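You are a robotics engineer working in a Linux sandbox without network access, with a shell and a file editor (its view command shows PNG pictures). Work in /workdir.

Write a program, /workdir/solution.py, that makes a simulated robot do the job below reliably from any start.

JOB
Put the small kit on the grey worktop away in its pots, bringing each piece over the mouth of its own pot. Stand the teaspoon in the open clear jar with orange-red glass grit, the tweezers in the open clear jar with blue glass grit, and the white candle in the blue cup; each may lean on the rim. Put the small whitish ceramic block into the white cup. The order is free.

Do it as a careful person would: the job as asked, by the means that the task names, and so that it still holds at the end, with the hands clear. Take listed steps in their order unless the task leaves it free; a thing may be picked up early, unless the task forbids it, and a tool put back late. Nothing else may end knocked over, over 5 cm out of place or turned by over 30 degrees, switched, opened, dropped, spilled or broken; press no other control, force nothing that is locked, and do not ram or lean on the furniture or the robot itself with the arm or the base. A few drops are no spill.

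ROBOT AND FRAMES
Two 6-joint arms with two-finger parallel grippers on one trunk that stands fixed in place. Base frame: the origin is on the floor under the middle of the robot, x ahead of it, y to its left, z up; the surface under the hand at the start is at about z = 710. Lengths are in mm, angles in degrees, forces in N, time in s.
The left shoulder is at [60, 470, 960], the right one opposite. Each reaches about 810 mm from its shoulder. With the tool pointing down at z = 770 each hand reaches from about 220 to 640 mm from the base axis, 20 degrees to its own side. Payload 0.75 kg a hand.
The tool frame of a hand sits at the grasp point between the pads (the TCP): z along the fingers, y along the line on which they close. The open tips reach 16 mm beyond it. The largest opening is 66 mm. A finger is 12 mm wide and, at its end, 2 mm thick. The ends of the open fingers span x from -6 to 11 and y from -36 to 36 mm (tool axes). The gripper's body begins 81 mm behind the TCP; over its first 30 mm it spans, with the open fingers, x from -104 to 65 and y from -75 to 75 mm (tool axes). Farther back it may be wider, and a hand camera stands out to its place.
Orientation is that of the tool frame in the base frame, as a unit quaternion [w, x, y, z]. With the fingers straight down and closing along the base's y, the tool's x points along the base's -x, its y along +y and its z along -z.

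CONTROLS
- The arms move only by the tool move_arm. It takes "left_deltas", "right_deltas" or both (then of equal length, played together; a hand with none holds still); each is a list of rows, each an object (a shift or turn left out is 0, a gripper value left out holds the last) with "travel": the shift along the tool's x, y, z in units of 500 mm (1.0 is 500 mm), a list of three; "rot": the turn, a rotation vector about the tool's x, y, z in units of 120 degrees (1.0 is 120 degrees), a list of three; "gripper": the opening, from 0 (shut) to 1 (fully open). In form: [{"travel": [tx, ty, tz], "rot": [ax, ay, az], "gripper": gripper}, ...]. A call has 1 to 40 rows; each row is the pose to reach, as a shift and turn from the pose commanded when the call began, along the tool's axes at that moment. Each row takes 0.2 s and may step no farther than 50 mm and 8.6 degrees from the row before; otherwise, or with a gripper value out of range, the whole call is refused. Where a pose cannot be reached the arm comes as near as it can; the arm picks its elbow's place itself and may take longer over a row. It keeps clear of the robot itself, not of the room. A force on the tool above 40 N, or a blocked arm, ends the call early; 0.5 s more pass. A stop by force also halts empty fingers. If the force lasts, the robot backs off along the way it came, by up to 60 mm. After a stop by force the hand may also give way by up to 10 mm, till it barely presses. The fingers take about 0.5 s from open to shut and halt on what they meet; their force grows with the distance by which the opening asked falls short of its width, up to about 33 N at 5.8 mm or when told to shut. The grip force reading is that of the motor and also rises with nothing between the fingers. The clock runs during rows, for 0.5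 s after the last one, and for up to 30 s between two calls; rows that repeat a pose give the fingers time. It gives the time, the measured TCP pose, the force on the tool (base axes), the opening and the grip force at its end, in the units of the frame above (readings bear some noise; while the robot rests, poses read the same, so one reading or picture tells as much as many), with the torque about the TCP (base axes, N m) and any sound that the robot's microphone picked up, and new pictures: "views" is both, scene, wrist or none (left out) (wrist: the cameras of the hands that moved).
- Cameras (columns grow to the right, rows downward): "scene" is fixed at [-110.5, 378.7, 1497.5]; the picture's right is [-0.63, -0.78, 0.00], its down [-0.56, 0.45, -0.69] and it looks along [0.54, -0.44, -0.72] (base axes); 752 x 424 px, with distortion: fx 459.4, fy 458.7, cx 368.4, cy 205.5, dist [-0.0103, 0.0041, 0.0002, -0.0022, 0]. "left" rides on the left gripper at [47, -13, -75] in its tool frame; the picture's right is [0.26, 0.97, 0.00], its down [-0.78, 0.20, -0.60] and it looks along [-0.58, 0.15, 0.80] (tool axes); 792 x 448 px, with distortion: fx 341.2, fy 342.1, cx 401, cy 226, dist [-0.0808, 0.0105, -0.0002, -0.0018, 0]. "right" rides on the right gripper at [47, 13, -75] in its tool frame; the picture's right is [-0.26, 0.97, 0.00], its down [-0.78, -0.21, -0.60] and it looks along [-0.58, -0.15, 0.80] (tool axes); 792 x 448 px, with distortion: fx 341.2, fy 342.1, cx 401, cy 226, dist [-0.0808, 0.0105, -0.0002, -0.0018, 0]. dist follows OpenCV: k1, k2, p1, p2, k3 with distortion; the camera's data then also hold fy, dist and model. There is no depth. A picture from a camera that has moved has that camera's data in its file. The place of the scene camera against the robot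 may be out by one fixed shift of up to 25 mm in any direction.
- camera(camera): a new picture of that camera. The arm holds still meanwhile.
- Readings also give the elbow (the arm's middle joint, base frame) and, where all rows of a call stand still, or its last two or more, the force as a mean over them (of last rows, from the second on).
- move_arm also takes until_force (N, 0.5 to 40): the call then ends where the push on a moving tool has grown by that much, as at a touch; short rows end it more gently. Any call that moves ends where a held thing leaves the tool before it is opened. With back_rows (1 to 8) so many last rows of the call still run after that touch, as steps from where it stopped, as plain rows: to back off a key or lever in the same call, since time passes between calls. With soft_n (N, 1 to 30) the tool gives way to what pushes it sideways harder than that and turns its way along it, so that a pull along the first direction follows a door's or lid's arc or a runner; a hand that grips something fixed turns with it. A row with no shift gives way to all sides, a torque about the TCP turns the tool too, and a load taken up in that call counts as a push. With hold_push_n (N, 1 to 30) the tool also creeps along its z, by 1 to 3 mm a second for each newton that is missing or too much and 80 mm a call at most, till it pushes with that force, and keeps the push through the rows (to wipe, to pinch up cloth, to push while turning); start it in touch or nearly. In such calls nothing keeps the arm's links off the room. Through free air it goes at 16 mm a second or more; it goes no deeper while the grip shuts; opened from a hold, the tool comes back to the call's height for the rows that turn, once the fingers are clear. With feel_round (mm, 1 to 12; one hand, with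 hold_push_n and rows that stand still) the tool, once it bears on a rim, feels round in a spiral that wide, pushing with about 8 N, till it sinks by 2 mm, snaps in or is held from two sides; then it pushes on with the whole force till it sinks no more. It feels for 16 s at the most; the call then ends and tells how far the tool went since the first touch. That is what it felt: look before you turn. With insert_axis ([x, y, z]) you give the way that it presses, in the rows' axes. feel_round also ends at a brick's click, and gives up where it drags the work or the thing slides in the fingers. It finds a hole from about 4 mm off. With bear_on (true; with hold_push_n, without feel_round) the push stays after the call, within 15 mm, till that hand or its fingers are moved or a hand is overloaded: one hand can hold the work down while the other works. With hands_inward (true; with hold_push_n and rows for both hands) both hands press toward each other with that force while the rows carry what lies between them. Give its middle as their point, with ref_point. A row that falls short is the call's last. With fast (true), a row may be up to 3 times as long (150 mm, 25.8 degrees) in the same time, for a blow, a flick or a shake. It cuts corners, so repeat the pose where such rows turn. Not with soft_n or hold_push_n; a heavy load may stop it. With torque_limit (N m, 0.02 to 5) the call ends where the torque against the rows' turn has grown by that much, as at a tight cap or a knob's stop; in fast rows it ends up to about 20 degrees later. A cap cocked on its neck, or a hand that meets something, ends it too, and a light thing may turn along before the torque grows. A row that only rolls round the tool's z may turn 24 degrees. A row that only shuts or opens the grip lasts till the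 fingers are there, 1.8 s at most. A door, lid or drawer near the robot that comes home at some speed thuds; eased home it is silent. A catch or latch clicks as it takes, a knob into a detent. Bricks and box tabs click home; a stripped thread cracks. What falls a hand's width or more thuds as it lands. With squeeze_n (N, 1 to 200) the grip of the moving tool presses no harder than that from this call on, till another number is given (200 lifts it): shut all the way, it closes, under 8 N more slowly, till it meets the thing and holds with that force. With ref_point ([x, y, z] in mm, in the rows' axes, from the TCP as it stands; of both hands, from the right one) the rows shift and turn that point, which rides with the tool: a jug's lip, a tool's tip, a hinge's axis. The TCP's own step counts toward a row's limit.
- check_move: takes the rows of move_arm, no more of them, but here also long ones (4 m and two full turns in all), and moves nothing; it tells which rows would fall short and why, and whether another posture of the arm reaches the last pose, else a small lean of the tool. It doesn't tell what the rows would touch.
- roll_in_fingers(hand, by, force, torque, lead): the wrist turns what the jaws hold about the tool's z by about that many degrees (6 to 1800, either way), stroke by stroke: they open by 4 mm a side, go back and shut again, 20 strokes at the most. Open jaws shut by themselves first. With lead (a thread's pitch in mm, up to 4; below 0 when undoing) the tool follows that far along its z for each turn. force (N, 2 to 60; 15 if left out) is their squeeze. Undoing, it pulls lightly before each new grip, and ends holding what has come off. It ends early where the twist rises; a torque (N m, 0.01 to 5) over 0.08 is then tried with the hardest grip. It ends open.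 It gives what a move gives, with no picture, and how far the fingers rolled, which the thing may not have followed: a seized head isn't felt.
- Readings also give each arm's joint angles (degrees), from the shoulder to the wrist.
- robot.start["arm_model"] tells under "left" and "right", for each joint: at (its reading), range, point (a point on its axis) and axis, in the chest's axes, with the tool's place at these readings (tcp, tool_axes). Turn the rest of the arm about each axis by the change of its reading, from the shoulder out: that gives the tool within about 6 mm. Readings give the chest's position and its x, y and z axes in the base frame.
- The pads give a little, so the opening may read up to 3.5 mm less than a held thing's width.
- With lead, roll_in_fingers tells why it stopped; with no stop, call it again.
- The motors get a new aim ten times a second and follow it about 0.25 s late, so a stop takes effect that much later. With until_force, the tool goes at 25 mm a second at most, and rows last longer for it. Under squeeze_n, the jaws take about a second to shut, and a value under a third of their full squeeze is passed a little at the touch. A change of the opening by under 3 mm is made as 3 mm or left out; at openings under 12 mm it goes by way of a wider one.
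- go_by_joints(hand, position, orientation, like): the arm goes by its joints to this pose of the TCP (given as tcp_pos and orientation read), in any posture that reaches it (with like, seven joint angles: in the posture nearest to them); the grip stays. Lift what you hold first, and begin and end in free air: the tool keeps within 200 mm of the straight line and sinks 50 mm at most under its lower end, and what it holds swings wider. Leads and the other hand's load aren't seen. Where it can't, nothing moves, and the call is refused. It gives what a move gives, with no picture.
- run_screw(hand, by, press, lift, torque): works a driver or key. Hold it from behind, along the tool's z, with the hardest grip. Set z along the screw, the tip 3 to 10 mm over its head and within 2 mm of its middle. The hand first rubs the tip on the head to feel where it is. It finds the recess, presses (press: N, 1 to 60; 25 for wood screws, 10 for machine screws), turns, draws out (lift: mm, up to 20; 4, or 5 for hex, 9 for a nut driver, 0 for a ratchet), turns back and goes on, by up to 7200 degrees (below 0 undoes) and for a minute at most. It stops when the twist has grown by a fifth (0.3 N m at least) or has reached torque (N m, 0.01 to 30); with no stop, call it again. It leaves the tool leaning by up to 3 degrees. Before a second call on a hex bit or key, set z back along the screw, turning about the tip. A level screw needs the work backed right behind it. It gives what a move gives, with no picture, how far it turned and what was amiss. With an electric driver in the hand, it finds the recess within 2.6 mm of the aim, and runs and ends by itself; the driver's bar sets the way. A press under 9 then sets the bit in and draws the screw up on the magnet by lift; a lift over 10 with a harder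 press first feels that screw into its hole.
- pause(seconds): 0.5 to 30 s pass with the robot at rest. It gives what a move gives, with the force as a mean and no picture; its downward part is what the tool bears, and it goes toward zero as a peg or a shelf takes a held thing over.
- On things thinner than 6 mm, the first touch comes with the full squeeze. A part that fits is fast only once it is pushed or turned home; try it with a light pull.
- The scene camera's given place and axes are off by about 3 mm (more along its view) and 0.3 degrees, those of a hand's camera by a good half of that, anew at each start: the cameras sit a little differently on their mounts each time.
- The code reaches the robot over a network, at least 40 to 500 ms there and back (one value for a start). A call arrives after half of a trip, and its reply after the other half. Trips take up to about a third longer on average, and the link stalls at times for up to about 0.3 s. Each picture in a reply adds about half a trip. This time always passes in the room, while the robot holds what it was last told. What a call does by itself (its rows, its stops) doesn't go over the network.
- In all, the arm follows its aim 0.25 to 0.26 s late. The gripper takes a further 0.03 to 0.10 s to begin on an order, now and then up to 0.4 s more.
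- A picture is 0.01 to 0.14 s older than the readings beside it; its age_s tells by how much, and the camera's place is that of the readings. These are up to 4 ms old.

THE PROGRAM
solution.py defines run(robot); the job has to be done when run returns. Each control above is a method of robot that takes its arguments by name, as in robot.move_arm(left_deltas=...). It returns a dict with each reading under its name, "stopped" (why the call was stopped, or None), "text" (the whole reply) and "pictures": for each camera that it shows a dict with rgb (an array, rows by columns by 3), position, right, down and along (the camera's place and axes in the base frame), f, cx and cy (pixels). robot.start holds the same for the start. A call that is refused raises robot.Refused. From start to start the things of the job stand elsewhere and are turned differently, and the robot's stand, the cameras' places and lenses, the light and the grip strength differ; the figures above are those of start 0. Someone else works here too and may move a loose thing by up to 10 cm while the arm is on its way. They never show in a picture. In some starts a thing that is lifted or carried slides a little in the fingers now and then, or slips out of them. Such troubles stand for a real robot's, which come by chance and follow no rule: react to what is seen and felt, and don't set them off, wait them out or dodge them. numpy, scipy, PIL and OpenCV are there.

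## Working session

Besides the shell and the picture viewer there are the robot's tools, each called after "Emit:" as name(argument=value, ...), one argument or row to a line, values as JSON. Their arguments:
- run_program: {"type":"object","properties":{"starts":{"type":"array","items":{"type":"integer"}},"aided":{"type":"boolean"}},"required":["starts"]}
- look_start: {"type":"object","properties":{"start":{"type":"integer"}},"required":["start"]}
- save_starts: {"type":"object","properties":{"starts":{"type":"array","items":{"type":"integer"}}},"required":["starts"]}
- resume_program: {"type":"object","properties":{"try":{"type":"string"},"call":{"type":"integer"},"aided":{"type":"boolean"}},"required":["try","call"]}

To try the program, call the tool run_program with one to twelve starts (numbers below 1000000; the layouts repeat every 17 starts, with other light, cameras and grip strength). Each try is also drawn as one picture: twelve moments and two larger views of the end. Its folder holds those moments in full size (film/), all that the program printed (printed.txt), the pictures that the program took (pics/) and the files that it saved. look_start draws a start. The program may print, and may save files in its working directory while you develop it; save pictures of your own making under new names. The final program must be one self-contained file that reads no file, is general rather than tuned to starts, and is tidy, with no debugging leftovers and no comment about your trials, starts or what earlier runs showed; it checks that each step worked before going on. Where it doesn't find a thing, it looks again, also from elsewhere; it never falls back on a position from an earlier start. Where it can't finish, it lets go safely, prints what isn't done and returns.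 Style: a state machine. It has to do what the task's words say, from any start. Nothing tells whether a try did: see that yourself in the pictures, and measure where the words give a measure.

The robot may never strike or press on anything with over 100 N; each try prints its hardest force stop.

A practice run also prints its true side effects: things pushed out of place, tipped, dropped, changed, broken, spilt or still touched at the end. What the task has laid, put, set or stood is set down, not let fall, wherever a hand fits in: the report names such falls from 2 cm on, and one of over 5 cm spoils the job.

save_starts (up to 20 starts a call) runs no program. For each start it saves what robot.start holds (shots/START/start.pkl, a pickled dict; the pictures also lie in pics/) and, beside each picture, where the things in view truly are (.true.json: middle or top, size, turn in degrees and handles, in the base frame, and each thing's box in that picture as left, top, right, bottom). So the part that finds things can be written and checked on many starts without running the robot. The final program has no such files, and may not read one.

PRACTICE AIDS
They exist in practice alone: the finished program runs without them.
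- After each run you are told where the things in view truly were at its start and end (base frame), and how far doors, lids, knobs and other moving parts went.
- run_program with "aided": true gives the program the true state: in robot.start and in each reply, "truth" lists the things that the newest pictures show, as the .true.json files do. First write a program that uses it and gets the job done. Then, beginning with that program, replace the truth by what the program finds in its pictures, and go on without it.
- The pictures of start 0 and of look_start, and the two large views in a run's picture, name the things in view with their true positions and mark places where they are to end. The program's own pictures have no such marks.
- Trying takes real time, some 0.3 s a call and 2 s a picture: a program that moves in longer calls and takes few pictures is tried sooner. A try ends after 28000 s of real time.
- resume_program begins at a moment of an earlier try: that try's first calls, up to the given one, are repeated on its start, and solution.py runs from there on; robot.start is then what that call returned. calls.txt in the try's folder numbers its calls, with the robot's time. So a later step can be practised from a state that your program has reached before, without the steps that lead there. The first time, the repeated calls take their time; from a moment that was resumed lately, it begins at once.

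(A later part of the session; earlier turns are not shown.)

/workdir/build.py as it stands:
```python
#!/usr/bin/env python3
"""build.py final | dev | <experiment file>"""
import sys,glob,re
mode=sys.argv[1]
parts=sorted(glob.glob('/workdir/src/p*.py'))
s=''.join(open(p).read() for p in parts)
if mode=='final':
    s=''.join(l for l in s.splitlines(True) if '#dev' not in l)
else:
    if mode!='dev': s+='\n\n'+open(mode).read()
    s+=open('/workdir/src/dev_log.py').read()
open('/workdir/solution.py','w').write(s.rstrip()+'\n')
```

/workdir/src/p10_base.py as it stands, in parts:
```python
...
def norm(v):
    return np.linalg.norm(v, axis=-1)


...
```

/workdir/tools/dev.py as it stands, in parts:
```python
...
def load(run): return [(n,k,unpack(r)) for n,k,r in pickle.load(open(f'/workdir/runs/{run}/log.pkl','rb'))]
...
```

View /workdir/view/p1041.png

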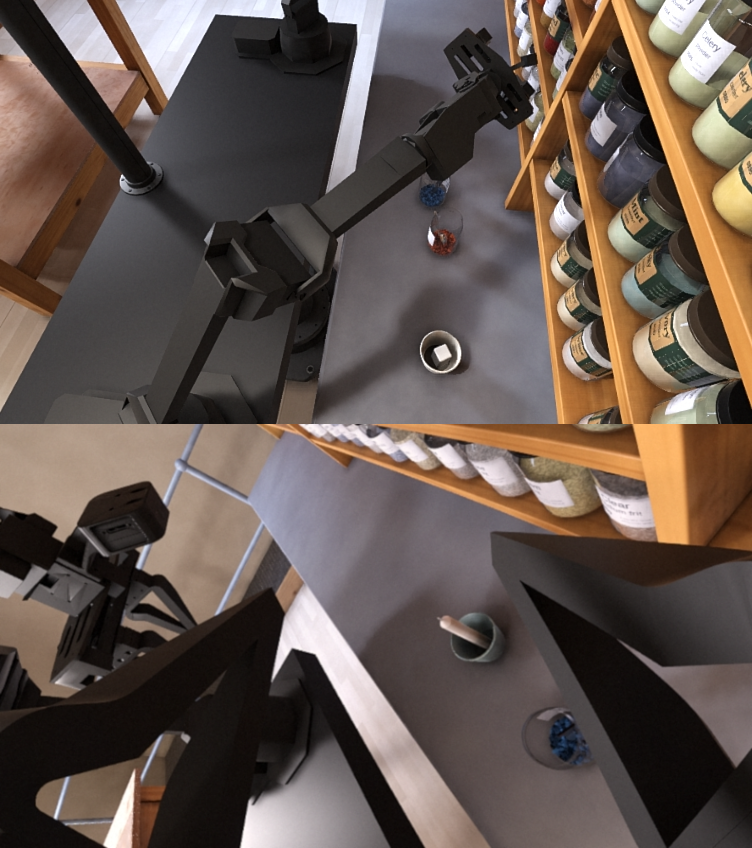

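```bash
cd /workdir && ./build.py dev && cat src/dev_log.py && ls tools && cat tools/dev.py | head -70
```

```text
# ------------------------------------------------------------------ development logger
import pickle as _pickle, traceback as _tb, time as _time
DEVLOG = []
NOTES = []
def note(*a):
    NOTES.append(f"[{len(DEVLOG)-1}] " + " ".join(np.array2string(x, precision=1, suppress_small=True) if isinstance(x, np.ndarray) else (f"{x:.2f}" if isinstance(x, float) else str(x)) for x in a))
def _pack(r):
    r = dict(r)
    r.pop("text", None) if not r.get("stopped") else None
    r["pictures"] = {c: dict(p, rgb=cv2.imencode(".png", p["rgb"])[1]) for c, p in r.get("pictures", {}).items()}
    return r
def true_state(robot, piece):
    key = {"candle": "spare candle", "block": "tall kiln post"}.get(piece.name, piece.name)
    for t in robot.last.get("truth") or []:
        if t["name"] == key:
            return f"TRUE {t.get('centre')} yaw {t.get('yaw')} tilt {t.get('tilt')} z {t.get('foot_top_z')}"
    return ""
class _Spy:
    def __init__(self, robot):
        self._r = robot; self.start = robot.start; self.Refused = robot.Refused; self.last = robot.start
        DEVLOG.append(("start", {}, _pack(robot.start)))
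    def __getattr__(self, name):
        def call(**k):
            try:
                r = getattr(self._r, name)(**k)
            except self._r.Refused as e:
                note("REFUSED", name, str(e)[:200]); raise
            DEVLOG.append((name, k, _pack(r))); self.last = r
            if r.get("stopped"): note("STOPPED", name, r["stopped"])
            return r
        return call
_run = run
EXTRA = {}
def run(robot):
    try:
        _run(_Spy(robot))
    except Exception:
        note(_tb.format_exc()); print("EXC", _tb.format_exc()[-200:])
    finally:
        _pickle.dump(DEVLOG, open("log.pkl", "wb"))
        _pickle.dump(EXTRA, open("extra.pkl", "wb"))
        open("notes.txt", "w").write("\n".join(NOTES) + "\n")
bamodel.py
blockview.py
caltest.py
common.py
cropview.py
dev.py
ed.py
elbow.py
findtest.py
fric.py
gap1011.py
ghosttest.py
grips.py
holdtest.py
holdtest2.py
kin.py
layout.py
memtest.py
mkdata.py
mkhold.py
movetest.py
n.sh
plantest.py
posetest.py
see.py
sfm.py
shadowtest.py
shaketest.py
summ.py
tighttest.py
tr.py
truepose.py
unused.py
import sys,glob,pickle,json,types,numpy as np,cv2
np.set_printoptions(suppress=True,linewidth=200,precision=1)
S=types.ModuleType('S'); sys.modules['S']=S
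S.note=lambda *a:None; S.EXTRA={}
exec(compile(''.join(open(p).read() for p in sorted(glob.glob('/workdir/src/p*.py'))),'sol','exec'),S.__dict__)
def unpack(r):
    r=dict(r); r['pictures']={c:dict(p,rgb=cv2.imdecode(p['rgb'],1)) for c,p in r.get('pictures',{}).items()}; return r
def load(run): return [(n,k,unpack(r)) for n,k,r in pickle.load(open(f'/workdir/runs/{run}/log.pkl','rb'))]
class Rob: pass
def views(log,ncal=22,cache=None):
    rob=Rob(); rob.start=log[0][2]; arms=[S.Arm(rob,h) for h in('left','right')]; arms[0].partner,arms[1].partner=arms[1],arms[0]
    def gen():
        for i,(n,k,r) in enumerate(log):
            for a in arms:
                if a.name+'_joint angles' in r: a.read(r)
            for a in arms:
                if a.name in r['pictures']:
                    v=S.View(a,r['pictures'][a.name]); v.i=i; v.truth=r.get('truth'); v.reply=r; yield v
    return arms,gen()
def survey(run,ncal=22):
    log=load(run); arms,g=views(log); V=[v for _,v in zip(range(ncal),g)]
    pts=S.calibrate(arms,V); return log,arms,V,pts,g
def truth_of(s):
    T={}
    for c in ['scene','left','right']:
        for t in json.load(open(f'/workdir/shots/{s%17}/pics/000_{c}.true.json'))['things']: T[(t['name'],tuple(t.get('centre',t.get('top'))))]=t
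    return name_truth(T.values())
def name_truth(L):
    o={}
    for t in L:
        n=t['name']; c=np.array(t.get('centre',t.get('top')))
        k={'teaspoon':'teaspoon','tweezers':'tweezers','spare candle':'candle','tall kiln post':'block','jar use orange':'jar with orange-red grit','jar use blue':'jar with blue grit','cup':'blue cup'}.get(n)
        if k: o[k]=dict(t,c=c)
    for t in L:
        if t['name']=='mixing cup':
            c=np.array(t['centre'])
            if 'blue cup' in o: o['blue cup' if np.linalg.norm(o['blue cup']['c'][:2]-c[:2])<20 else 'white cup']=dict(t,c=c)
            else: o['blue cup' if c[1]>100 else 'white cup']=dict(t,c=c)
    return o
def mosaic(ims,n,path='/workdir/view/a.png',f=1.0):
    ims=[cv2.resize(i,None,fx=f,fy=f,interpolation=cv2.INTER_AREA if f<1 else cv2.INTER_CUBIC) if f!=1 else i for i in ims]
    ims=[np.dstack([i]*3) if i.ndim==2 else i for i in ims]
    H=max(i.shape[0] for i in ims);W=max(i.shape[1] for i in ims)
    ims=[np.pad(i,((0,H-i.shape[0]),(0,W-i.shape[1]),(0,0))) for i in ims]
    while len(ims)%n: ims.append(np.zeros_like(ims[0]))
    cv2.imwrite(path,np.vstack([np.hstack(ims[i:i+n]) for i in range(0,len(ims),n)])[...,::-1])
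def poly(im,v,P,col=(0,255,0),closed=True): cv2.polylines(im,[(v.project(np.array(P,float))*16).round().astype(np.int32)],closed,col,1,cv2.LINE_AA,4)
def overlay(v,T):
    im=v.rgb.copy(); im[v.free==0]=im[v.free==0]//2+np.array([40,0,0],np.uint8)
    for k,t in T.items():
        b=np.r_[t['c'][:2],710.]
        if ((b-v.pos)@v.rot)[2]<60: continue
        if 'cup' in k: poly(im,v,S.ring(b+[0,0,56],37))
        elif 'jar' in k: poly(im,v,S.ring(b+[0,0,114],29)); poly(im,v,S.ring(b,33))
        elif k=='block': poly(im,v,b+[0,0,50]+S.heading(t['yaw']+45+np.arange(4)*90.)*18.4)
        else:
            d=S.heading(t['yaw']+(90 if k=='candle' else 0))*max(t['size'])/2; poly(im,v,[t['c']-d,t['c']+d],closed=False)
    return im
import os
def cal(run,n=34):
    """log, arms, survey views, rest generator, with cached calibration"""
    log=load(run); arms,g=views(log); V=[v for _,v in zip(range(n),g)]
    f=f'/workdir/runs/{run}/cal.pkl'
    if os.path.exists(f):
        z,P,pts=pickle.load(open(f,'rb'))
        for a,e in zip(arms,z): a.set_errors(e)
        for v,(p,r) in zip(V,P): v.pos,v.rot=p,r; v.mask_robot()
    else:
        pts=S.calibrate(arms,V); pickle.dump(([np.r_[a.zero,a.mount,a.shift] for a in arms],[(v.pos,v.rot) for v in V],pts),open(f,'wb'))
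    return log,arms,V,pts,g
```

Emit:
run_program(
  starts=[1043,1024,1029,1025],
  aided=true,
)

```text
start 1043: the program ran to its end; ended at 590 s after 406 calls; force stops 0; side effects: none; picture: runs/036_start1043/film.png
truly, at the start (base frame, mm): teaspoon middle [318.0, -85.0, 717.0], turned 14.0 degrees; jar use orange top [456.0, 11.0, 714.0], turned -70.0 degrees; tweezers middle [306.0, 232.0, 711.0], turned 65.0 degrees; jar use blue top [442.0, 115.0, 714.0], turned -170.0 degrees; spare candle middle [303.0, 330.0, 719.0], turned -90.0 degrees; cup top [445.0, 333.0, 714.0], turned 24.0 degrees; tall kiln post middle [434.0, -307.0, 735.0], turned -126.0 degrees; mixing cup middle [454.0, -110.0, 738.0], turned 110.0 degrees; frit stock jar middle [643.0, 154.0, 1065.0], turned -104.0 degrees; frit stock jar middle [654.0, 229.0, 1065.0], turned -82.0 degrees; jar lid middle [650.0, 239.0, 968.0], turned -109.0 degrees; jar lid middle [654.0, 159.0, 968.0], turned -94.0 degrees; frit jar middle [442.0, 115.0, 767.0], turned -170.0 degrees; frit stock jar middle [649.0, 310.0, 1065.0], turned -84.0 degrees; jar lid middle [651.0, 318.0, 968.0], turned -98.0 degrees; frit stock jar middle [650.0, 239.0, 916.0], turned -109.0 degrees
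truly, at the end (base frame, mm): teaspoon middle [458.0, -5.0, 786.0], turned 85.0 degrees; jar use orange top [456.0, 11.0, 714.0], turned -70.0 degrees; tweezers middle [433.0, 125.0, 795.0], turned 148.0 degrees; jar use blue top [442.0, 115.0, 714.0], turned -170.0 degrees; spare candle middle [446.0, 331.0, 781.0], turned 110.0 degrees; cup top [446.0, 333.0, 714.0], turned 24.0 degrees; tall kiln post middle [452.0, -117.0, 739.0], turned -140.0 degrees; mixing cup middle [454.0, -111.0, 738.0], turned 110.0 degrees; powder stock jar middle [654.0, -333.0, 1137.0], turned -108.0 degrees; powder stock jar middle [654.0, -413.0, 1137.0], turned -111.0 degrees; powder stock jar middle [651.0, -259.0, 1137.0], turned -105.0 degrees; frit stock jar middle [649.0, 310.0, 1065.0], turned -84.0 degrees; frit stock jar middle [651.0, 397.0, 1065.0], turned -89.0 degrees; frit stock jar middle [650.0, 324.0, 1213.0], turned -88.0 degrees; powder stock jar middle [645.0, -487.0, 1137.0], turned -117.0 degrees; frit stock jar middle [650.0, 411.0, 1213.0], turned -103.0 degrees
truly, parts that move: tweezers arm turns from 0 (shut) to 4 (open) degrees: -0 at the start, -0 to 0.1 on the way, -0 at the end
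approach: the blue cup may have been moved

start 1024: the program ran to its end; ended at 711 s after 451 calls; force stops 0; side effects: none; picture: runs/036_start1024/film.png
truly, at the start (base frame, mm): teaspoon middle [324.0, 70.0, 717.0], turned 97.0 degrees; jar use orange top [450.0, -16.0, 714.0], turned -101.0 degrees; tweezers middle [281.0, 240.0, 711.0], turned 178.0 degrees; jar use blue top [422.0, 110.0, 714.0], turned 125.0 degrees; spare candle middle [303.0, 330.0, 719.0], turned -90.0 degrees; cup top [442.0, 296.0, 714.0], turned -2.0 degrees; tall kiln post middle [299.0, -102.0, 735.0], turned 63.0 degrees; mixing cup middle [447.0, -270.0, 738.0], turned 7.0 degrees; jar lid middle [651.0, 318.0, 968.0], turned -98.0 degrees; frit stock jar middle [649.0, 310.0, 1065.0], turned -84.0 degrees; frit stock jar middle [651.0, 397.0, 1065.0], turned -89.0 degrees; jar lid middle [655.0, 404.0, 968.0], turned -104.0 degrees; jar lid middle [650.0, 239.0, 968.0], turned -109.0 degrees; frit stock jar middle [651.0, 318.0, 916.0], turned -98.0 degrees; frit stock jar middle [654.0, 229.0, 1065.0], turned -82.0 degrees; frit stock jar middle [655.0, 404.0, 916.0], turned -104.0 degrees
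truly, at the end (base frame, mm): teaspoon middle [462.0, -17.0, 785.0], turned 155.0 degrees; jar use orange top [450.0, -16.0, 714.0], turned -101.0 degrees; tweezers middle [422.0, 94.0, 792.0], turned 79.0 degrees; jar use blue top [422.0, 110.0, 714.0], turned 125.0 degrees; spare candle middle [445.0, 297.0, 781.0], turned 103.0 degrees; tall kiln post middle [452.0, -270.0, 739.0], turned 29.0 degrees; mixing cup middle [447.0, -270.0, 738.0], turned 7.0 degrees; powder stock jar middle [654.0, -333.0, 1137.0], turned -108.0 degrees; jar lid middle [643.0, -293.0, 1012.0], turned -86.0 degrees; frit stock jar middle [649.0, 310.0, 1065.0], turned -84.0 degrees; powder stock jar middle [651.0, -259.0, 1137.0], turned -105.0 degrees; frit stock jar middle [651.0, 397.0, 1065.0], turned -89.0 degrees; frit stock jar middle [650.0, 324.0, 1213.0], turned -88.0 degrees; jar lid middle [654.0, -333.0, 1189.0], turned -108.0 degrees; jar lid middle [651.0, -259.0, 1189.0], turned -105.0 degrees; jar lid middle [644.0, -221.0, 1012.0], turned -89.0 degrees
truly, parts that move: tweezers arm turns from 0 (shut) to 4 (open) degrees: -0 at the start, -0 to -0 on the way, -0 at the end
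approach: the teaspoon may have been moved
carry: stopped (right hand): the held thing left the tool; the commanded pose is now the measured one

start 1029: the program ran to its end; ended at 1347 s after 789 calls; force stops 0; side effects: cup tipped; cup was pushed out of place; picture: runs/036_start1029/film.png
truly, at the start (base frame, mm): teaspoon middle [262.0, -55.0, 717.0], turned -98.0 degrees; jar use orange top [448.0, -32.0, 714.0], turned -114.0 degrees; tweezers middle [298.0, 212.0, 711.0], turned 120.0 degrees; jar use blue top [412.0, 121.0, 714.0], turned -2.0 degrees; spare candle middle [303.0, 330.0, 719.0], turned -90.0 degrees; cup top [448.0, 351.0, 714.0], turned -63.0 degrees; tall kiln post middle [358.0, -333.0, 735.0], turned -25.0 degrees; mixing cup middle [384.0, -189.0, 738.0], turned -49.0 degrees; jar lid middle [650.0, 239.0, 968.0], turned -109.0 degrees; frit stock jar middle [643.0, 154.0, 1065.0], turned -104.0 degrees; frit stock jar middle [654.0, 229.0, 1065.0], turned -82.0 degrees; frit stock jar middle [649.0, 310.0, 1065.0], turned -84.0 degrees; jar lid middle [654.0, 159.0, 968.0], turned -94.0 degrees; jar lid middle [651.0, 318.0, 968.0], turned -98.0 degrees; frit stock jar middle [650.0, 239.0, 916.0], turned -109.0 degrees; frit jar middle [412.0, 121.0, 767.0], turned -2.0 degrees
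truly, at the end (base frame, mm): teaspoon middle [480.0, -22.0, 787.0], turned 174.0 degrees; jar use orange top [469.0, -24.0, 714.0], turned -118.0 degrees; tweezers middle [413.0, 135.0, 792.0], turned -84.0 degrees; jar use blue top [412.0, 121.0, 714.0], turned -2.0 degrees; spare candle middle [454.0, 352.0, 781.0], turned 118.0 degrees; cup top [450.0, 350.0, 714.0], turned -63.0 degrees; tall kiln post middle [310.0, -350.0, 723.0], turned 17.0 degrees; mixing cup middle [405.0, -53.0, 742.0], turned 8.0 degrees; jar lid middle [643.0, -293.0, 1012.0], turned -86.0 degrees; frit stock jar middle [649.0, 310.0, 1065.0], turned -84.0 degrees; jar lid middle [651.0, 397.0, 1117.0], turned -89.0 degrees; powder stock jar middle [651.0, -259.0, 1137.0], turned -105.0 degrees; frit stock jar middle [651.0, 397.0, 1065.0], turned -89.0 degrees; frit stock jar middle [650.0, 324.0, 1213.0], turned -88.0 degrees; jar lid middle [651.0, -407.0, 1012.0], turned -92.0 degrees; frit stock jar middle [650.0, 411.0, 1213.0], turned -103.0 degrees
truly, parts that move: tweezers arm turns from 0 (shut) to 4 (open) degrees: -0 at the start, -0 to -0 on the way, -0 at the end
carry: stopped (right hand): the held thing left the tool; the commanded pose is now the measured one
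nudge: stopped in row 6 (right hand): the held thing left the tool; the commanded pose is now the measured one
watch: the block can't be brought to the white cup
approach: the block may have been moved
watch: the block can't be brought to the white cup
approach: the tweezers may have been moved
grasp: the fingers shut to 0 mm on the tweezers
approach: the blue cup may have been moved
Not done: putting the block into the white cup.

start 1025: the program ran to its end; ended at 602 s after 349 calls; force stops 0; side effects: none; picture: runs/036_start1025/film.png
truly, at the start (base frame, mm): teaspoon middle [391.0, -104.0, 717.0], turned 82.0 degrees; jar use orange top [486.0, -57.0, 714.0], turned -42.0 degrees; tweezers middle [319.0, 44.0, 711.0], turned -177.0 degrees; jar use blue top [483.0, 55.0, 714.0], turned -110.0 degrees; spare candle middle [303.0, 280.0, 719.0], turned -90.0 degrees; cup top [457.0, 164.0, 714.0], turned 155.0 degrees; tall kiln post middle [337.0, -379.0, 735.0], turned -45.0 degrees; mixing cup middle [432.0, -305.0, 738.0], turned -7.0 degrees; tweezers arm middle [306.0, 44.0, 715.0], turned to -0.0 degrees (shut 0.0, open 4.0); jar lid middle [648.0, -197.0, 1012.0], turned -96.0 degrees; powder stock jar middle [655.0, -155.0, 1137.0], turned -98.0 degrees; powder stock jar middle [654.0, -234.0, 1137.0], turned -85.0 degrees; jar lid middle [644.0, -271.0, 1012.0], turned -89.0 degrees; frit jar middle [483.0, 55.0, 767.0], turned -110.0 degrees; jar lid middle [655.0, -110.0, 1012.0], turned -82.0 degrees; powder stock jar middle [650.0, -74.0, 1137.0], turned -102.0 degrees
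truly, at the end (base frame, mm): teaspoon middle [485.0, -46.0, 784.0], turned -92.0 degrees; jar use orange top [486.0, -57.0, 714.0], turned -42.0 degrees; tweezers middle [486.0, 42.0, 791.0], turned 94.0 degrees; jar use blue top [483.0, 55.0, 714.0], turned -110.0 degrees; spare candle middle [457.0, 162.0, 781.0], turned 96.0 degrees; cup top [458.0, 163.0, 714.0], turned 155.0 degrees; tall kiln post middle [438.0, -304.0, 739.0], turned -41.0 degrees; mixing cup middle [434.0, -304.0, 738.0], turned -7.0 degrees; powder stock jar middle [651.0, -309.0, 1137.0], turned -105.0 degrees; powder stock jar middle [654.0, -383.0, 1137.0], turned -108.0 degrees; frit stock jar middle [651.0, 347.0, 1065.0], turned -89.0 degrees; frit stock jar middle [650.0, 361.0, 1213.0], turned -103.0 degrees; frit stock jar middle [649.0, 260.0, 1065.0], turned -84.0 degrees; powder stock jar middle [654.0, -234.0, 1137.0], turned -85.0 degrees; frit stock jar middle [650.0, 434.0, 1065.0], turned -91.0 degrees; frit stock jar middle [650.0, 274.0, 1213.0], turned -88.0 degrees
truly, parts that move: tweezers arm turns from 0 (shut) to 4 (open) degrees: -0 at the start, -0 to -0 on the way, -0 at the end
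```

```bash
cd /workdir && ./build.py final; head -60 runs/036_start1029/notes.txt | cut -c1-200; sed -n 100,135p runs/036_start1029/calls.txt | tr '\n' ';'
```

```text
[0] STATE SURVEY 
[98] find jar with orange-red grit 0 [459.  -31.5   0. ] [-5.   6.2  8.9]
[98] find jar with blue grit 0 [423.2 121.1   0. ] [-2.9  6.8  7.4]
[98] find blue cup 0 [456.7 352.1   0. ] [-1.7  9.3  7.2]
[98] find white cup 0 [ 396.5 -190.3    0. ] [-2.9  7.6  7.4]
[98] find candle 0 [313.6 329.4   0.4] [0.5 9.2 5.1]
[98] find block 0 [ 369.9 -332.1   64.7] [2.3 9.2 5.8]
[98] find tweezers 0 [306.7 211.1 481. ] [0.2 7.9 6.2]
[98] find teaspoon 0 [274.3 -56.8 262.6] [0.4 8.6 5.5]
[98] STATE CHOOSE 
[98] plan block right [ 1. 48.  0.  0.  0. 46.  0.  0.] 24.05 False
[98] STATE APPROACH block
[102] at 90.00 [-0.3 -0.7  0.2] TRUE [358.0, -333.0, 735.0] yaw -25.0 tilt 0 z [710.0, 760.0]
[102] recheck block 90.00 [-0.9  0.   0. ] 0.90 1.00 -0.63 
[104] at 32 [-1.3 -1.6 -1.6] TRUE [358.0, -333.0, 735.0] yaw -25.0 tilt 0 z [710.0, 760.0]
[104] recheck block 32 [-0.3  0.5  1. ] 0.83 1.00 -0.51 
[106] at 5 [-1.3 -0.6 -1.7] TRUE [358.0, -333.0, 735.0] yaw -25.0 tilt 0 z [710.0, 760.0]
[106] recheck block 5 [-0.7  0.5 -1. ] 0.69 1.00 -0.36 
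[106] STATE GRASP block
[108] shut 25.10 [ 1.2  1.1 -1. ] [-6.  -4.1  6.8]
[108] STATE LIFT block
[109] STATE WATCH block
[109] placing 24.34 [39.9 25.9 96.7  0.  57.4 49.9]
[113] recheck white cup ('watch', 0) [ 2.5 -1.2  0. ] 0.74 1.00 -0.03 
[113] STATE CARRY block
[114] STOPPED go_by_joints stopped (right hand): the held thing left the tool; the commanded pose is now the measured one
[114] TROUBLE stopped (right hand): the held thing left the tool; the commanded pose is now the measured one
[114] STATE RECOVER block
[116] STATE SEARCH block
[149] find jar with orange-red grit 0 [460.  -34.2   0. ] [-5.1  6.2  8.5]
[149] find jar with blue grit 0 [422.9 120.3   0. ] [-3.2  6.9  8.2]
[149] find blue cup 0 [456.9 351.9   0. ] [-1.6  9.1  6.9]
[149] find white cup 0 [374.8 -84.8   0. ] [-3.5  6.6  7.6]
[149] find candle 0 [313.4 329.4   0.3] [0.6 9.4 5.4]
[149] find block 1 [ 413.7 -144.2   21.7] [3.3 9.  7. ]
[149] find tweezers 0 [307.7 211.4 120. ] [0.1 8.1 6.1]
[149] find teaspoon 0 [274.3 -56.8 262.4] [0.5 8.7 6.4]
[149] STATE CHOOSE block
[149] plan block right [ 0. 26.  0. 20.  1. 39.  0.  5.] 0.48 True
[149] STATE APPROACH block
[154] at 90.00 [-0.3  0.8 -1. ] TRUE [403.0, -143.0, 723.0] yaw -87.0 tilt 90 z [710.0, 736.0]
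[154] recheck white cup block [-0.2  2.1  0. ] 0.64 0.68 0.09 
[154] recheck block 90.00 [-1.4  0.5  0. ] 0.91 0.89 -0.57 
[156] at 32 [-0.3 -1.1 -1. ] TRUE [403.0, -143.0, 723.0] yaw -87.0 tilt 90 z [710.0, 736.0]
[156] recheck block 32 [0.  0.  0.3] 0.83 0.91 -0.53 
[158] at 5 [ 0.8  0.7 -0.8] TRUE [403.0, -143.0, 723.0] yaw 108.0 tilt 90 z [710.0, 736.0]
[158] recheck block 5 [-0.5  0.5  0.7] 0.54 0.95 -0.24 
[158] STATE GRASP block
[163] shut 26.70 [4.4 2.5 5.2] [-3.4 -2.9 -5. ]
[163] STATE NUDGE block
[165] STOPPED move_arm stopped in row 6 (right hand): the held thing left the tool; the commanded pose is now the measured one
[165] TROUBLE stopped in row 6 (right hand): the held thing left the tool; the commanded pose is now the measured one
[165] STATE RECOVER block
[168] STATE SEARCH block
[200] find jar with orange-red grit 0 [459.7 -34.1   0. ] [-4.9  6.2  8.4]
[200] find jar with blue grit 0 [423.  120.4   0. ] [-3.3  6.8  8.2]
[200] find blue cup 0 [456.8 351.8   0. ] [-1.6  9.1  6.9]
[200] find white cup 0 [376.1 -85.2   0. ] [-3.5  6.6  7.6]
[200] find candle 0 [313.7 329.5 360.3] [0.6 9.3 5.4]
[200] find block 1 [ 408.7 -157.4   23.7] [4.  9.2 8.1]
100 172.3 s go_by_joints;101 173.2 s move_arm;102 174.1 s move_arm;103 176.6 s move_arm;104 177.6 s move_arm;105 179.3 s move_arm;106 180.2 s move_arm;107 181.3 s move_arm;108 182.4 s move_arm;109 185.6 s move_arm;110 186.9 s move_arm;111 189.3 s go_by_joints;112 191.1 s go_by_joints;113 192.0 s move_arm;114 193.8 s go_by_joints;115 195.9 s move_arm;116 197.7 s pause;117 199.7 s go_by_joints;118 201.6 s go_by_joints;119 203.4 s go_by_joints;120 204.7 s move_arm;121 205.7 s go_by_joints;122 206.6 s move_arm;123 207.9 s go_by_joints;124 208.8 s move_arm;125 210.2 s go_by_joints;126 211.1 s move_arm;127 212.5 s go_by_joints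;128 213.8 s go_by_joints;129 214.7 s move_arm;130 216.0 s go_by_joints;131 216.9 s move_arm;132 218.1 s go_by_joints;133 219.1 s move_arm;134 220.6 s go_by_joints;135 221.7 s move_arm;
```

View /workdir/runs/036_start1029/film.png

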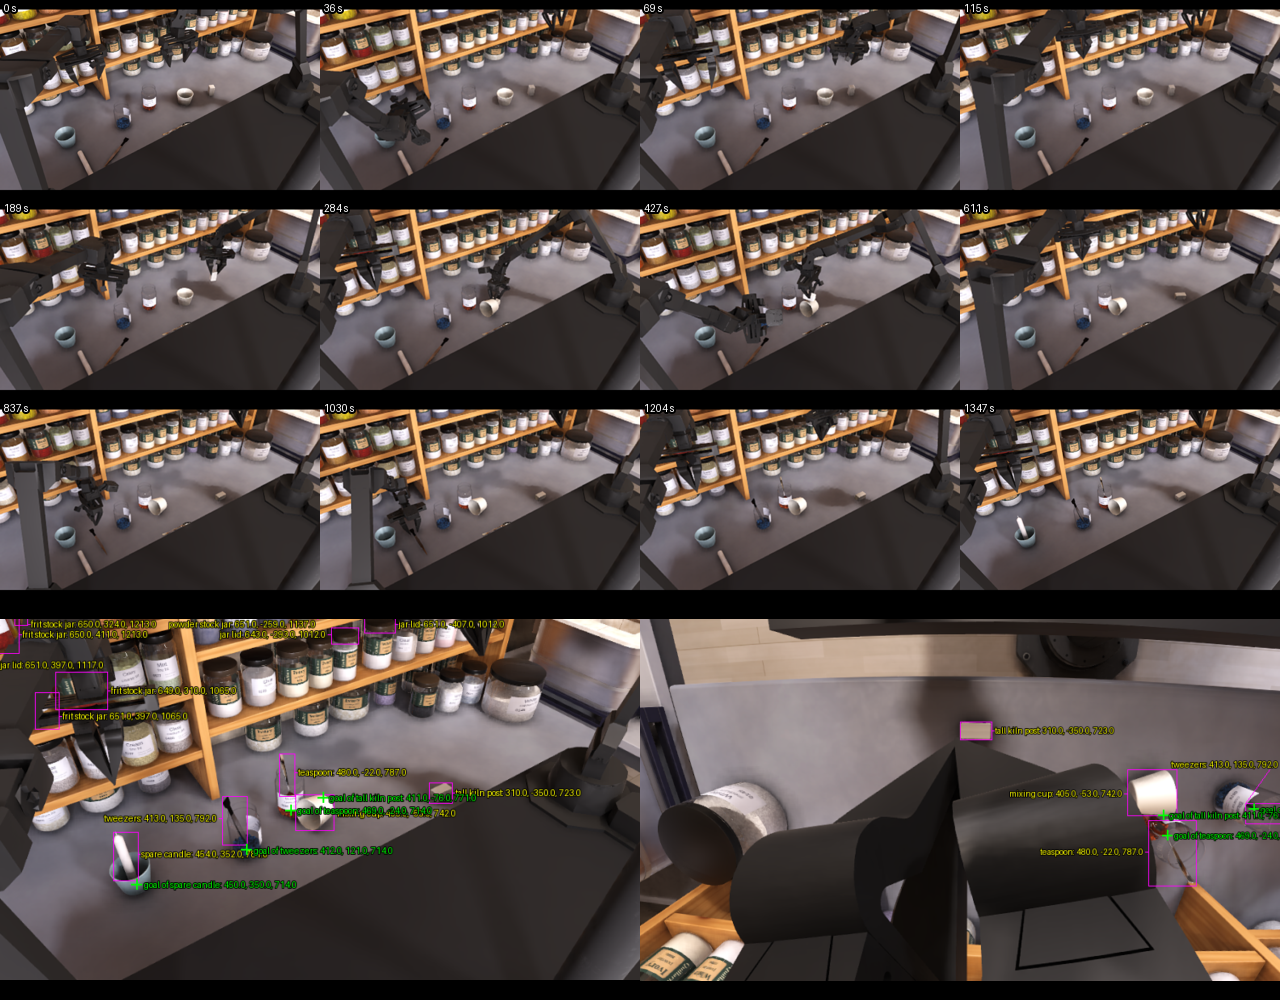

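```bash
cd /workdir && export OMP_NUM_THREADS=1 && ls -la runs/036_start1029/ && cat > /tmp/a.py <<'E'
import pickle,numpy as np
L=pickle.load(open('/workdir/runs/036_start1029/log.pkl','rb'))
for i in range(107,124):
    n,k,r=L[i]
    T=[(t['name'],t.get('centre'),t.get('tilt')) for t in r.get('truth') or [] if t['name'] in('tall kiln post','mixing cup') and t['centre'][1]<100]
    print(i,n,k.get('hand'),r['time_s'],r['right_tcp_pos'],r['right_gripper_width'],np.round(k.get('position',[0]),0),r.get('sound'),T)
print(L[114][2]['text'][-500:])
print([t for t in L[113][2]['truth'] if t['name'] in('tall kiln post','mixing cup')])
E
python /tmp/a.py | cut -c1-600; grep -H "left the tool\|slipped out" runs/*/printed.txt | sed 's/printed.txt//; s/the commanded.*//' | cut -c1-120 | awk '{print $1}' | sed 's/.*://;' | head -0; grep -h "left the tool\|slipped out" runs/*/printed.txt | cut -d: -f1 | sort | uniq -c
```

```text
total 107592
drwxr-xr-x   4 agent agent      4096 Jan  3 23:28 .
drwxr-xr-x 129 agent agent      4096 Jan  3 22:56 ..
-rw-r--r--   1 agent agent     17829 Jan  1  1970 calls.txt
-rw-r--r--   1 agent agent       482 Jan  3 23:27 extra.pkl
drwxr-xr-x   2 agent agent      4096 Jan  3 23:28 film
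-rw-r--r--   1 agent agent   1445672 Jan  1  1970 film.png
-rw-r--r--   1 agent agent 108547406 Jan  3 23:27 log.pkl
-rw-r--r--   1 agent agent     22836 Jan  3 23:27 notes.txt
drwxr-xr-x   2 agent agent     20480 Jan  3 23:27 pics
-rw-r--r--   1 agent agent       537 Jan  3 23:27 printed.txt
-rw-r--r--   1 agent agent     91320 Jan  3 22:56 solution.py
107 move_arm None 181.3 [357.4, -335.7, 758.1] 45.7 [0] None [('tall kiln post', [358.0, -333.0, 735.0], 0), ('mixing cup', [384.0, -189.0, 738.0], 0)]
108 move_arm None 182.4 [358.1, -335.0, 758.2] 25.1 [0] None [('tall kiln post', [360.0, -331.0, 735.0], 0), ('mixing cup', [384.0, -189.0, 738.0], 0)]
109 move_arm None 185.6 [358.0, -334.2, 848.8] 25.1 [0] None [('tall kiln post', [359.0, -330.0, 826.0], 0), ('mixing cup', [384.0, -189.0, 738.0], 0)]
110 move_arm None 186.9 [358.0, -334.2, 849.1] 25.1 [0] None [('tall kiln post', [359.0, -330.0, 826.0], 0), ('mixing cup', [384.0, -189.0, 738.0], 0)]
111 go_by_joints left 189.3 [358.0, -334.2, 849.1] 25.1 [344. 199. 976.] None [('tall kiln post', [359.0, -330.0, 826.0], 0), ('mixing cup', [384.0, -189.0, 738.0], 0)]
112 go_by_joints left 191.1 [358.0, -334.2, 849.1] 25.1 [264.  47. 896.] None [('tall kiln post', [359.0, -330.0, 826.0], 0), ('mixing cup', [384.0, -189.0, 738.0], 0)]
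113 move_arm None 192.0 [358.0, -334.2, 849.1] 25.1 [0] None [('tall kiln post', [359.0, -330.0, 826.0], 0), ('mixing cup', [384.0, -189.0, 738.0], 0)]
114 go_by_joints right 193.8 [387.1, -238.7, 844.2] 0.0 [ 391. -195.  848.] None [('tall kiln post', [403.0, -143.0, 723.0], 90), ('mixing cup', [364.0, -91.0, 743.0], 80)]
115 move_arm None 195.9 [386.6, -239.2, 844.7] 45.8 [0] None [('tall kiln post', [403.0, -143.0, 723.0], 90), ('mixing cup', [365.0, -91.0, 743.0], 80)]
116 pause None 197.7 [386.6, -239.2, 844.7] 45.8 [0] None [('tall kiln post', [403.0, -143.0, 723.0], 90), ('mixing cup', [365.0, -91.0, 743.0], 80)]
117 go_by_joints right 199.7 [290.5, -347.5, 1105.1] 45.8 [ 287. -349. 1116.] None [('tall kiln post', [403.0, -143.0, 723.0], 90), ('mixing cup', [365.0, -91.0, 743.0], 80)]
118 go_by_joints left 201.6 [290.0, -347.9, 1106.5] 45.8 [341. 200. 995.] None [('tall kiln post', [403.0, -143.0, 723.0], 90), ('mixing cup', [365.0, -91.0, 743.0], 80)]
119 go_by_joints left 203.4 [290.0, -347.9, 1106.5] 45.8 [ 285.  346. 1118.] None [('tall kiln post', [403.0, -143.0, 723.0], 90), ('mixing cup', [365.0, -91.0, 743.0], 80)]
120 move_arm None 204.7 [290.0, -347.9, 1106.5] 45.8 [0] None [('tall kiln post', [403.0, -143.0, 723.0], 90), ('mixing cup', [365.0, -91.0, 743.0], 80)]
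121 go_by_joints left 205.7 [289.9, -347.9, 1106.5] 45.8 [ 290.  344. 1103.] None [('tall kiln post', [403.0, -143.0, 723.0], 90), ('mixing cup', [365.0, -91.0, 743.0], 80)]
122 move_arm None 206.6 [290.0, -347.9, 1106.5] 45.8 [0] None [('tall kiln post', [403.0, -143.0, 723.0], 90), ('mixing cup', [365.0, -91.0, 743.0], 80)]
123 go_by_joints left 207.9 [290.0, -347.9, 1106.5] 45.8 [ 326.  347. 1110.] None [('tall kiln post', [403.0, -143.0, 723.0], 90), ('mixing cup', [365.0, -91.0, 743.0], 80)]
ht_tcp_pos: [387.1, -238.7, 844.2]
right_orientation: [-0.02, 0.132, 0.991, -0.026]
right_ft_force: [13.5, 9.0, -4.4]
right_wrist_torque: [-0.19, 0.37, -0.05]
right_gripper_width: 0.0
right_grip_force: 16.4
right_joint angles: [35.6, 22.1, 0.0, 102.9, -0.7, 58.8, 51.1]
right_elbow: [197.3, -371.9, 1216.2]
chest position: [0.2, -0.0, 960.1]
chest axes: [[1.0, 0.0, 0.0], [0.0, 1.0, 0.0], [0.0, 0.0, 1.0]]
stopped (right hand): the held thing left the tool; the commanded pose is now the measured one
[{'name': 'tall kiln post', 'centre': [359.0, -330.0, 826.0], 'size': [26.0, 26.0, 50.0], 'yaw': -26.0, 'tilt': 0, 'foot_top_z': [801.0, 851.0]}, {'name': 'mixing cup', 'centre': [384.0, -189.0, 738.0], 'size': [76.0, 74.0, 56.0], 'yaw': -49.0, 'tilt': 0, 'foot_top_z': [710.0, 766.0]}]
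      4 carry
      5 grasp
      3 lay
     16 lift
      6 nudge
      1 watch
      1 {'stopped'
```

```bash
cd /workdir && grep -H -A1 "TROUBLE.*\(left the tool\|slipped\)" runs/*/notes.txt | grep "STATE" | sed 's/notes.txt//' | cut -c1-100; sed -n 60,400p runs/036_start1029/notes.txt | grep -E "STATE (APP|GRA|NUD|LAY|WAT|CHO)|TROUBLE|plan|white cup|find block|orange" | cut -c1-150 | head -90
```

```text
runs/013_start1/-[165] STATE RECOVER teaspoon
runs/013_start14/-[237] STATE RECOVER teaspoon
runs/013_start14/-[288] STATE RECOVER teaspoon
runs/014_start10/-[387] STATE RECOVER teaspoon
runs/014_start12/-[225] STATE RECOVER block
runs/015_start19/-[162] STATE RECOVER tweezers
runs/015_start36/-[160] STATE RECOVER tweezers
runs/016_start33/-[270] STATE RECOVER teaspoon
runs/016_start33/-[318] STATE RECOVER teaspoon
runs/016_start53/-[161] STATE RECOVER tweezers
runs/016_start70/-[208] STATE RECOVER tweezers
runs/016_start70/-[265] STATE RECOVER tweezers
runs/017_start18/-[110] STATE RECOVER block
runs/017_start26/-[149] STATE RECOVER tweezers
runs/017_start87/-[161] STATE RECOVER tweezers
runs/019_start155/-[329] STATE RECOVER teaspoon
runs/027_start1033/-[378] STATE RECOVER tweezers
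runs/032_start1033/-[245] STATE RECOVER tweezers
runs/032_start1033/-[347] STATE RECOVER teaspoon
runs/036_start1024/-[257] STATE RECOVER teaspoon
runs/036_start1029/-[114] STATE RECOVER block
runs/036_start1029/-[165] STATE RECOVER block
[200] find block 1 [ 408.7 -157.4   23.7] [4.  9.2 8.1]
[200] STATE CHOOSE block
[200] plan block right [ 0.  26.  -8.  20.   1.  39.   0.   5.9] 9.83 True
[200] STATE APPROACH block
[205] recheck white cup block [4.  4.5 0. ] 0.74 0.69 0.05 
[209] STATE GRASP block
[212] STATE NUDGE block
[222] STATE CHOOSE block
[222] plan block right [ 0. 28.  0.  0.  1. 46.  0.  0.] 21.86 False
[222] STATE APPROACH block
[226] recheck white cup block [-0.6  2.   0. ] 0.86 0.61 -0.04 
[230] STATE GRASP block
[233] STATE WATCH block
[238] recheck white cup ('watch', 0) [2.  0.5 0. ] 0.42 1.00 0.46 DOUBT
[238] STATE WATCH block
[242] recheck white cup ('watch', 1) [0.9 2.3 0. ] 0.31 1.00 0.45 
[251] STATE WATCH block
[254] recheck white cup ('watch', 0) [10.   1.5  0. ] 0.30 1.00 0.55 DOUBT
[254] STATE WATCH block
[259] recheck white cup ('watch', 1) [6.5 5.5 0. ] 0.43 1.00 0.42 
[269] STATE WATCH block
[272] recheck white cup ('watch', 0) [ 3.5 -0.5  0. ] 0.32 1.00 0.49 DOUBT
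[282] STATE WATCH block
[285] recheck white cup ('watch', 0) [1.7 1.5 0. ] -0.01 1.00 0.81 DOUBT
[285] STATE WATCH block
[289] recheck white cup ('watch', 1) [7.  3.5 0. ] 0.13 0.98 0.75 DOUBT
[289] find white cup 0 [414.4 -49.2   0. ] [-0.5  8.   1.2]
[289] STATE WATCH block
[289] TROUBLE the block can't be brought to the white cup
[289] STATE LAY block
[333] find jar with orange-red grit 0 [476.5 -21.    0. ] [-2.4  6.8  5.7]
[333] find white cup 0 [413.9 -47.7   0. ] [-3.1  7.5  7.4]
[333] find block 1 [ 323.5 -350.1   59.1] [2.2 9.4 4.6]
[333] STATE CHOOSE block
[333] plan block right [  0.   28.  -16.    0.    0.   46.    0.    3.2] 17.94 False
[333] STATE APPROACH block
[342] TROUBLE the block may have been moved
[377] find jar with orange-red grit 0 [476.5 -21.2   0. ] [-2.3  6.9  5.6]
[377] find white cup 0 [416.  -50.2   0. ] [-3.   7.2  7.2]
[377] find block 1 [ 323.5 -350.1   58.6] [2.1 9.4 4.5]
[377] STATE CHOOSE block
[377] plan block right [  0.   28.  -16.    0.    0.   46.    0.    3.2] 17.81 False
[377] STATE APPROACH block
[386] STATE GRASP block
[390] STATE WATCH block
[395] recheck white cup ('watch', 0) [0.5 1.8 0. ] 0.33 0.82 0.37 
[401] STATE WATCH block
[401] TROUBLE the block can't be brought to the white cup
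[401] STATE LAY block
[448] find jar with orange-red grit 0 [477.2 -21.2   0. ] [-2.3  6.8  5.6]
[448] find white cup 0 [418.6 -49.9   0. ] [-3.   6.8  7.1]
[448] find block 1 [ 321.9 -349.8   89.6] [2.3 9.5 4.7]
[448] STATE CHOOSE block
[448] plan tweezers left [ 0.  42.   0.   0.   0.  30.   0.   2.4] 19.10 True
[448] STATE APPROACH tweezers
[457] STATE GRASP tweezers
[463] STATE LAY tweezers
[475] STATE CHOOSE tweezers
[475] plan tweezers left [  0. 150.  15.   0.   1.  33.   0.   4.] 16.82 False
[475] STATE APPROACH tweezers
[484] TROUBLE the tweezers may have been moved
[519] find jar with orange-red grit 0 [477.  -20.6   0. ] [-2.1  6.9  5.3]
[519] find white cup 0 [416.  -50.4   0. ] [-3.   7.2  7.3]
[519] find block 1 [ 321.8 -350.2   90.6] [2.4 9.5 4.7]
[519] STATE CHOOSE tweezers
[519] plan tweezers left [  0. 150.  15.   0.   1.  33.   0.   4.] 17.23 False
[519] STATE APPROACH tweezers
[528] STATE GRASP tweezers
[534] TROUBLE the fingers shut to 0 mm on the tweezers
[569] find jar with orange-red grit 0 [477.1 -20.9   0. ] [-2.3  6.8  5.5]
[569] find white cup 0 [415.5 -49.7   0. ] [-2.9  7.3  7.3]
[569] find block 1 [ 321.5 -349.9   91. ] [2.4 9.5 4.7]
[569] STATE CHOOSE tweezers
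[569] plan tweezers left [  0. 124.  20.   0.   1.  28.   0.   1.] 15.18 False
[569] STATE APPROACH tweezers
[578] STATE GRASP tweezers
[586] STATE WATCH tweezers
[624] STATE CHOOSE tweezers
[624] plan teaspoon left [  0. 125.  25.   0.   1.  28.   0.   0.] 14.37 False
[624] STATE APPROACH teaspoon
[629] recheck white cup teaspoon [0.  5.1 0. ] 0.49 0.74 0.24 
[633] STATE GRASP teaspoon
[640] STATE WATCH teaspoon
[643] recheck jar with orange-red grit ('watch', 0) [-0.7 -0.9  0. ] 0.91 0.76 -0.05 
[669] STATE CHOOSE teaspoon
[669] plan candle left [ 0.  75.  25.  12.   1.  38.   0.   2.1] 16.33 False
[669] STATE APPROACH candle
[674] TROUBLE the blue cup may have been moved
[708] find jar with orange-red grit 0 [477.9 -23.1   0. ] [-2.3  5.4  3.9]
[708] find white cup 0 [417.6 -49.6   0. ] [-2.8  7.3  7.1]
```

```bash
cd /workdir && grep -H -B1 "\] check " runs/036_*/notes.txt | grep -v "^--" | sed 's/runs.036_start//; s/.notes.txt//' | cut -c1-130; python - <<'E'
import glob,json,numpy as np
for run in ('033_start1043','025_start1024','026_start1029','025_start1025'):
    fs=sorted(glob.glob(f'/workdir/runs/{run}/pics/*.json'))
    P=[(f.split('/')[-1][:-5],np.array(json.load(open(f))['position'])) for f in fs]
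    groups=[]
    for n,p in P:
        if groups and np.linalg.norm(groups[-1][1]-p)<4: groups[-1][0].append(n)
        else: groups.append(([n],p))
    print(run,len(fs),[g[0] for g in groups if len(g[0])>2])
E
```

```text
1024-[134] STATE CHECK block
1024:[138] check 0.83 TRUE [452.0, -270.0, 739.0] yaw 29.0 tilt 0 z [714.0, 764.0]
1024-[191] upright [-13.6   6.1  -1. ] 0.61 1.00
1024:[191] check 0.61 TRUE [421.0, 94.0, 792.0] yaw 79.0 tilt 77 z [714.0, 869.0]
1024-[347] upright [-12.1   5.8  -3.4] 0.46 1.00
1024:[347] check 0.46 TRUE [462.0, -17.0, 785.0] yaw 155.0 tilt 78 z [715.0, 855.0]
1024-[421] upright [-0.4 -6.4  2. ] 0.52 1.00
1024:[421] check 0.52 TRUE [445.0, 297.0, 781.0] yaw 103.0 tilt 0 z [714.0, 848.0]
1025-[136] STATE CHECK block
1025:[140] check 0.36 TRUE [438.0, -304.0, 739.0] yaw -41.0 tilt 0 z [714.0, 764.0]
1025-[214] upright [-6.8 12.5  3.2] 0.58 1.00
1025:[214] check 0.58 TRUE [486.0, 42.0, 791.0] yaw 94.0 tilt 90 z [712.0, 871.0]
1025-[267] upright [14.6 10.3  4.7] 0.48 1.00
1025:[267] check 0.48 TRUE [485.0, -46.0, 785.0] yaw -90.0 tilt 79 z [715.0, 855.0]
1025-[319] upright [ 0.2 -3.6  3.5] 0.55 1.00
1025:[319] check 0.55 TRUE [457.0, 162.0, 781.0] yaw 96.0 tilt 0 z [714.0, 848.0]
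1029-[624] upright [-3.9 -9.2  1.4] 0.72 1.00
1029:[624] check 0.72 TRUE [413.0, 135.0, 792.0] yaw -84.0 tilt 85 z [712.0, 871.0]
1029-[669] upright [-15.4   2.5  -4.4] 0.45 1.00
1029:[669] check 0.45 TRUE [480.0, -22.0, 787.0] yaw 174.0 tilt 77 z [718.0, 857.0]
1029-[759] upright [ 0.6 -0.8  9. ] 0.54 1.00
1029:[759] check 0.54 TRUE [454.0, 352.0, 781.0] yaw 118.0 tilt 0 z [714.0, 848.0]
1043-[133] STATE CHECK block
1043:[138] check 0.45 TRUE [452.0, -117.0, 739.0] yaw -140.0 tilt 0 z [714.0, 764.0]
1043-[188] upright [11.1  4.7  0.4] 0.38 1.00
1043:[188] check 0.38 TRUE [438.0, 128.0, 798.0] yaw 123.0 tilt 99 z [719.0, 877.0]
1043-[265] upright [-11.6  -8.   -2.5] 0.32 1.00
1043:[265] check 0.32 TRUE [458.0, -5.0, 787.0] yaw 86.0 tilt 108 z [718.0, 856.0]
1043-[375] upright [-0.  -5.5  0.5] 0.47 1.00
1043:[375] check 0.47 TRUE [446.0, 331.0, 781.0] yaw 110.0 tilt 0 z [714.0, 848.0]
033_start1043 122 [['138_left', '141_left', '143_left', '146_left', '165_left'], ['192_right', '202_right', '204_right', '206_right', '230_right'], ['314_left', '319_left', '321_left', '323_left', '344_left'], ['465_right', '471_right', '474_right', '476_right', '494_right']]
025_start1024 0 []
026_start1029 0 []
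025_start1025 0 []
```

```bash
cd /workdir && export OMP_NUM_THREADS=1 && ls -la runs/*/log.pkl | awk '{print $5,$9}' | head -40; cat tools/holdtest2.py | head -60; python - <<'E'
import cv2,numpy as np
d='/workdir/runs/033_start1043/pics/'
ims=[cv2.imread(d+n+'.png') for n in ('192_right','230_right','314_left','344_left')]
cv2.imwrite('/workdir/view/c1043.png',np.vstack([np.hstack(ims[:2]),np.hstack(ims[2:])]))
E
```

```text
37426004 runs/002_start0/log.pkl
39523342 runs/003_start0/log.pkl
39522822 runs/003_start1/log.pkl
39525819 runs/003_start3/log.pkl
10977870 runs/004_start7/log.pkl
15100511 runs/005_start0/log.pkl
6026550 runs/006_start0/log.pkl
16252497 runs/007_start0/log.pkl
16978725 runs/008_start11/log.pkl
17680865 runs/008_start14/log.pkl
17195284 runs/008_start15/log.pkl
17627478 runs/008_start16/log.pkl
16910488 runs/008_start2/log.pkl
17443401 runs/008_start24/log.pkl
18274968 runs/008_start9/log.pkl
19461664 runs/009_start1/log.pkl
36113237 runs/010_start0/log.pkl
38377836 runs/014_start11/log.pkl
39270991 runs/016_start21/log.pkl
39203461 runs/018_start20/log.pkl
40628626 runs/027_start1028/log.pkl
86237227 runs/027_start1033/log.pkl
70577076 runs/032_start1033/log.pkl
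54237505 runs/036_start1024/log.pkl
40559057 runs/036_start1025/log.pkl
108547406 runs/036_start1029/log.pkl
48429756 runs/036_start1043/log.pkl
import sys; sys.path.insert(0,'/workdir/tools')
from dev import *
def mk(d):
    v=S.View.__new__(S.View); vars(v).update(d); return v
C=pickle.load(open('/tmp/hold.pkl','rb')); P={p.name:p for p in S.make_things()[0]}
def one(c,reach,spans=(60,48,4)):
    p=P[c['name']]; h=S.hold_for(p,c['grip']); pos,rot=c['pos'],c['rot']
    n=S.unit(rot[:,1]*[1,1,0]); sh=S.change_sheet(mk(c['before']),mk(c['after']),pos+rot@h.points().mean(0),n,p)
    pivot=pos+rot@(h.foot-h.axis*(h.foot@h.axis))
    sw,sl,side,con,seen=S.fit_upright(sh,p,pos+rot@h.pos,rot@h.rot,pivot,spans)
    ax=S.turn_matrix(sw*n)@rot@h.axis; foot=pivot+ax*(h.foot@h.axis+sl); mid=foot-ax*p.span/2
    t=c['truth']; return sw,sl,side,con,seen,foot[2]-t['foot_top_z'][0],(mid-t['centre'])@sh.axes[:,0],np.degrees(np.arccos(abs(ax[2]))),90-t['tilt'],foot[2]-710
if __name__=='__main__':
    for c in C:
        if c['kind']!='hold': continue
        print(c['run'][4:],c['i'],c['name'][:5],' || '.join('%5.1f %5.1f c%.2f s%.2f dz%5.1f dx%5.1f t%2.0f/%2.0f'%(r[0],r[1],*r[3:9]) for r in [one(c,k*P[c['name']].height+a) for k,a in ((0,45),(1.5,2),(1,4))]),'z%.0f'%(c['truth']['foot_top_z'][0]-710))
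```

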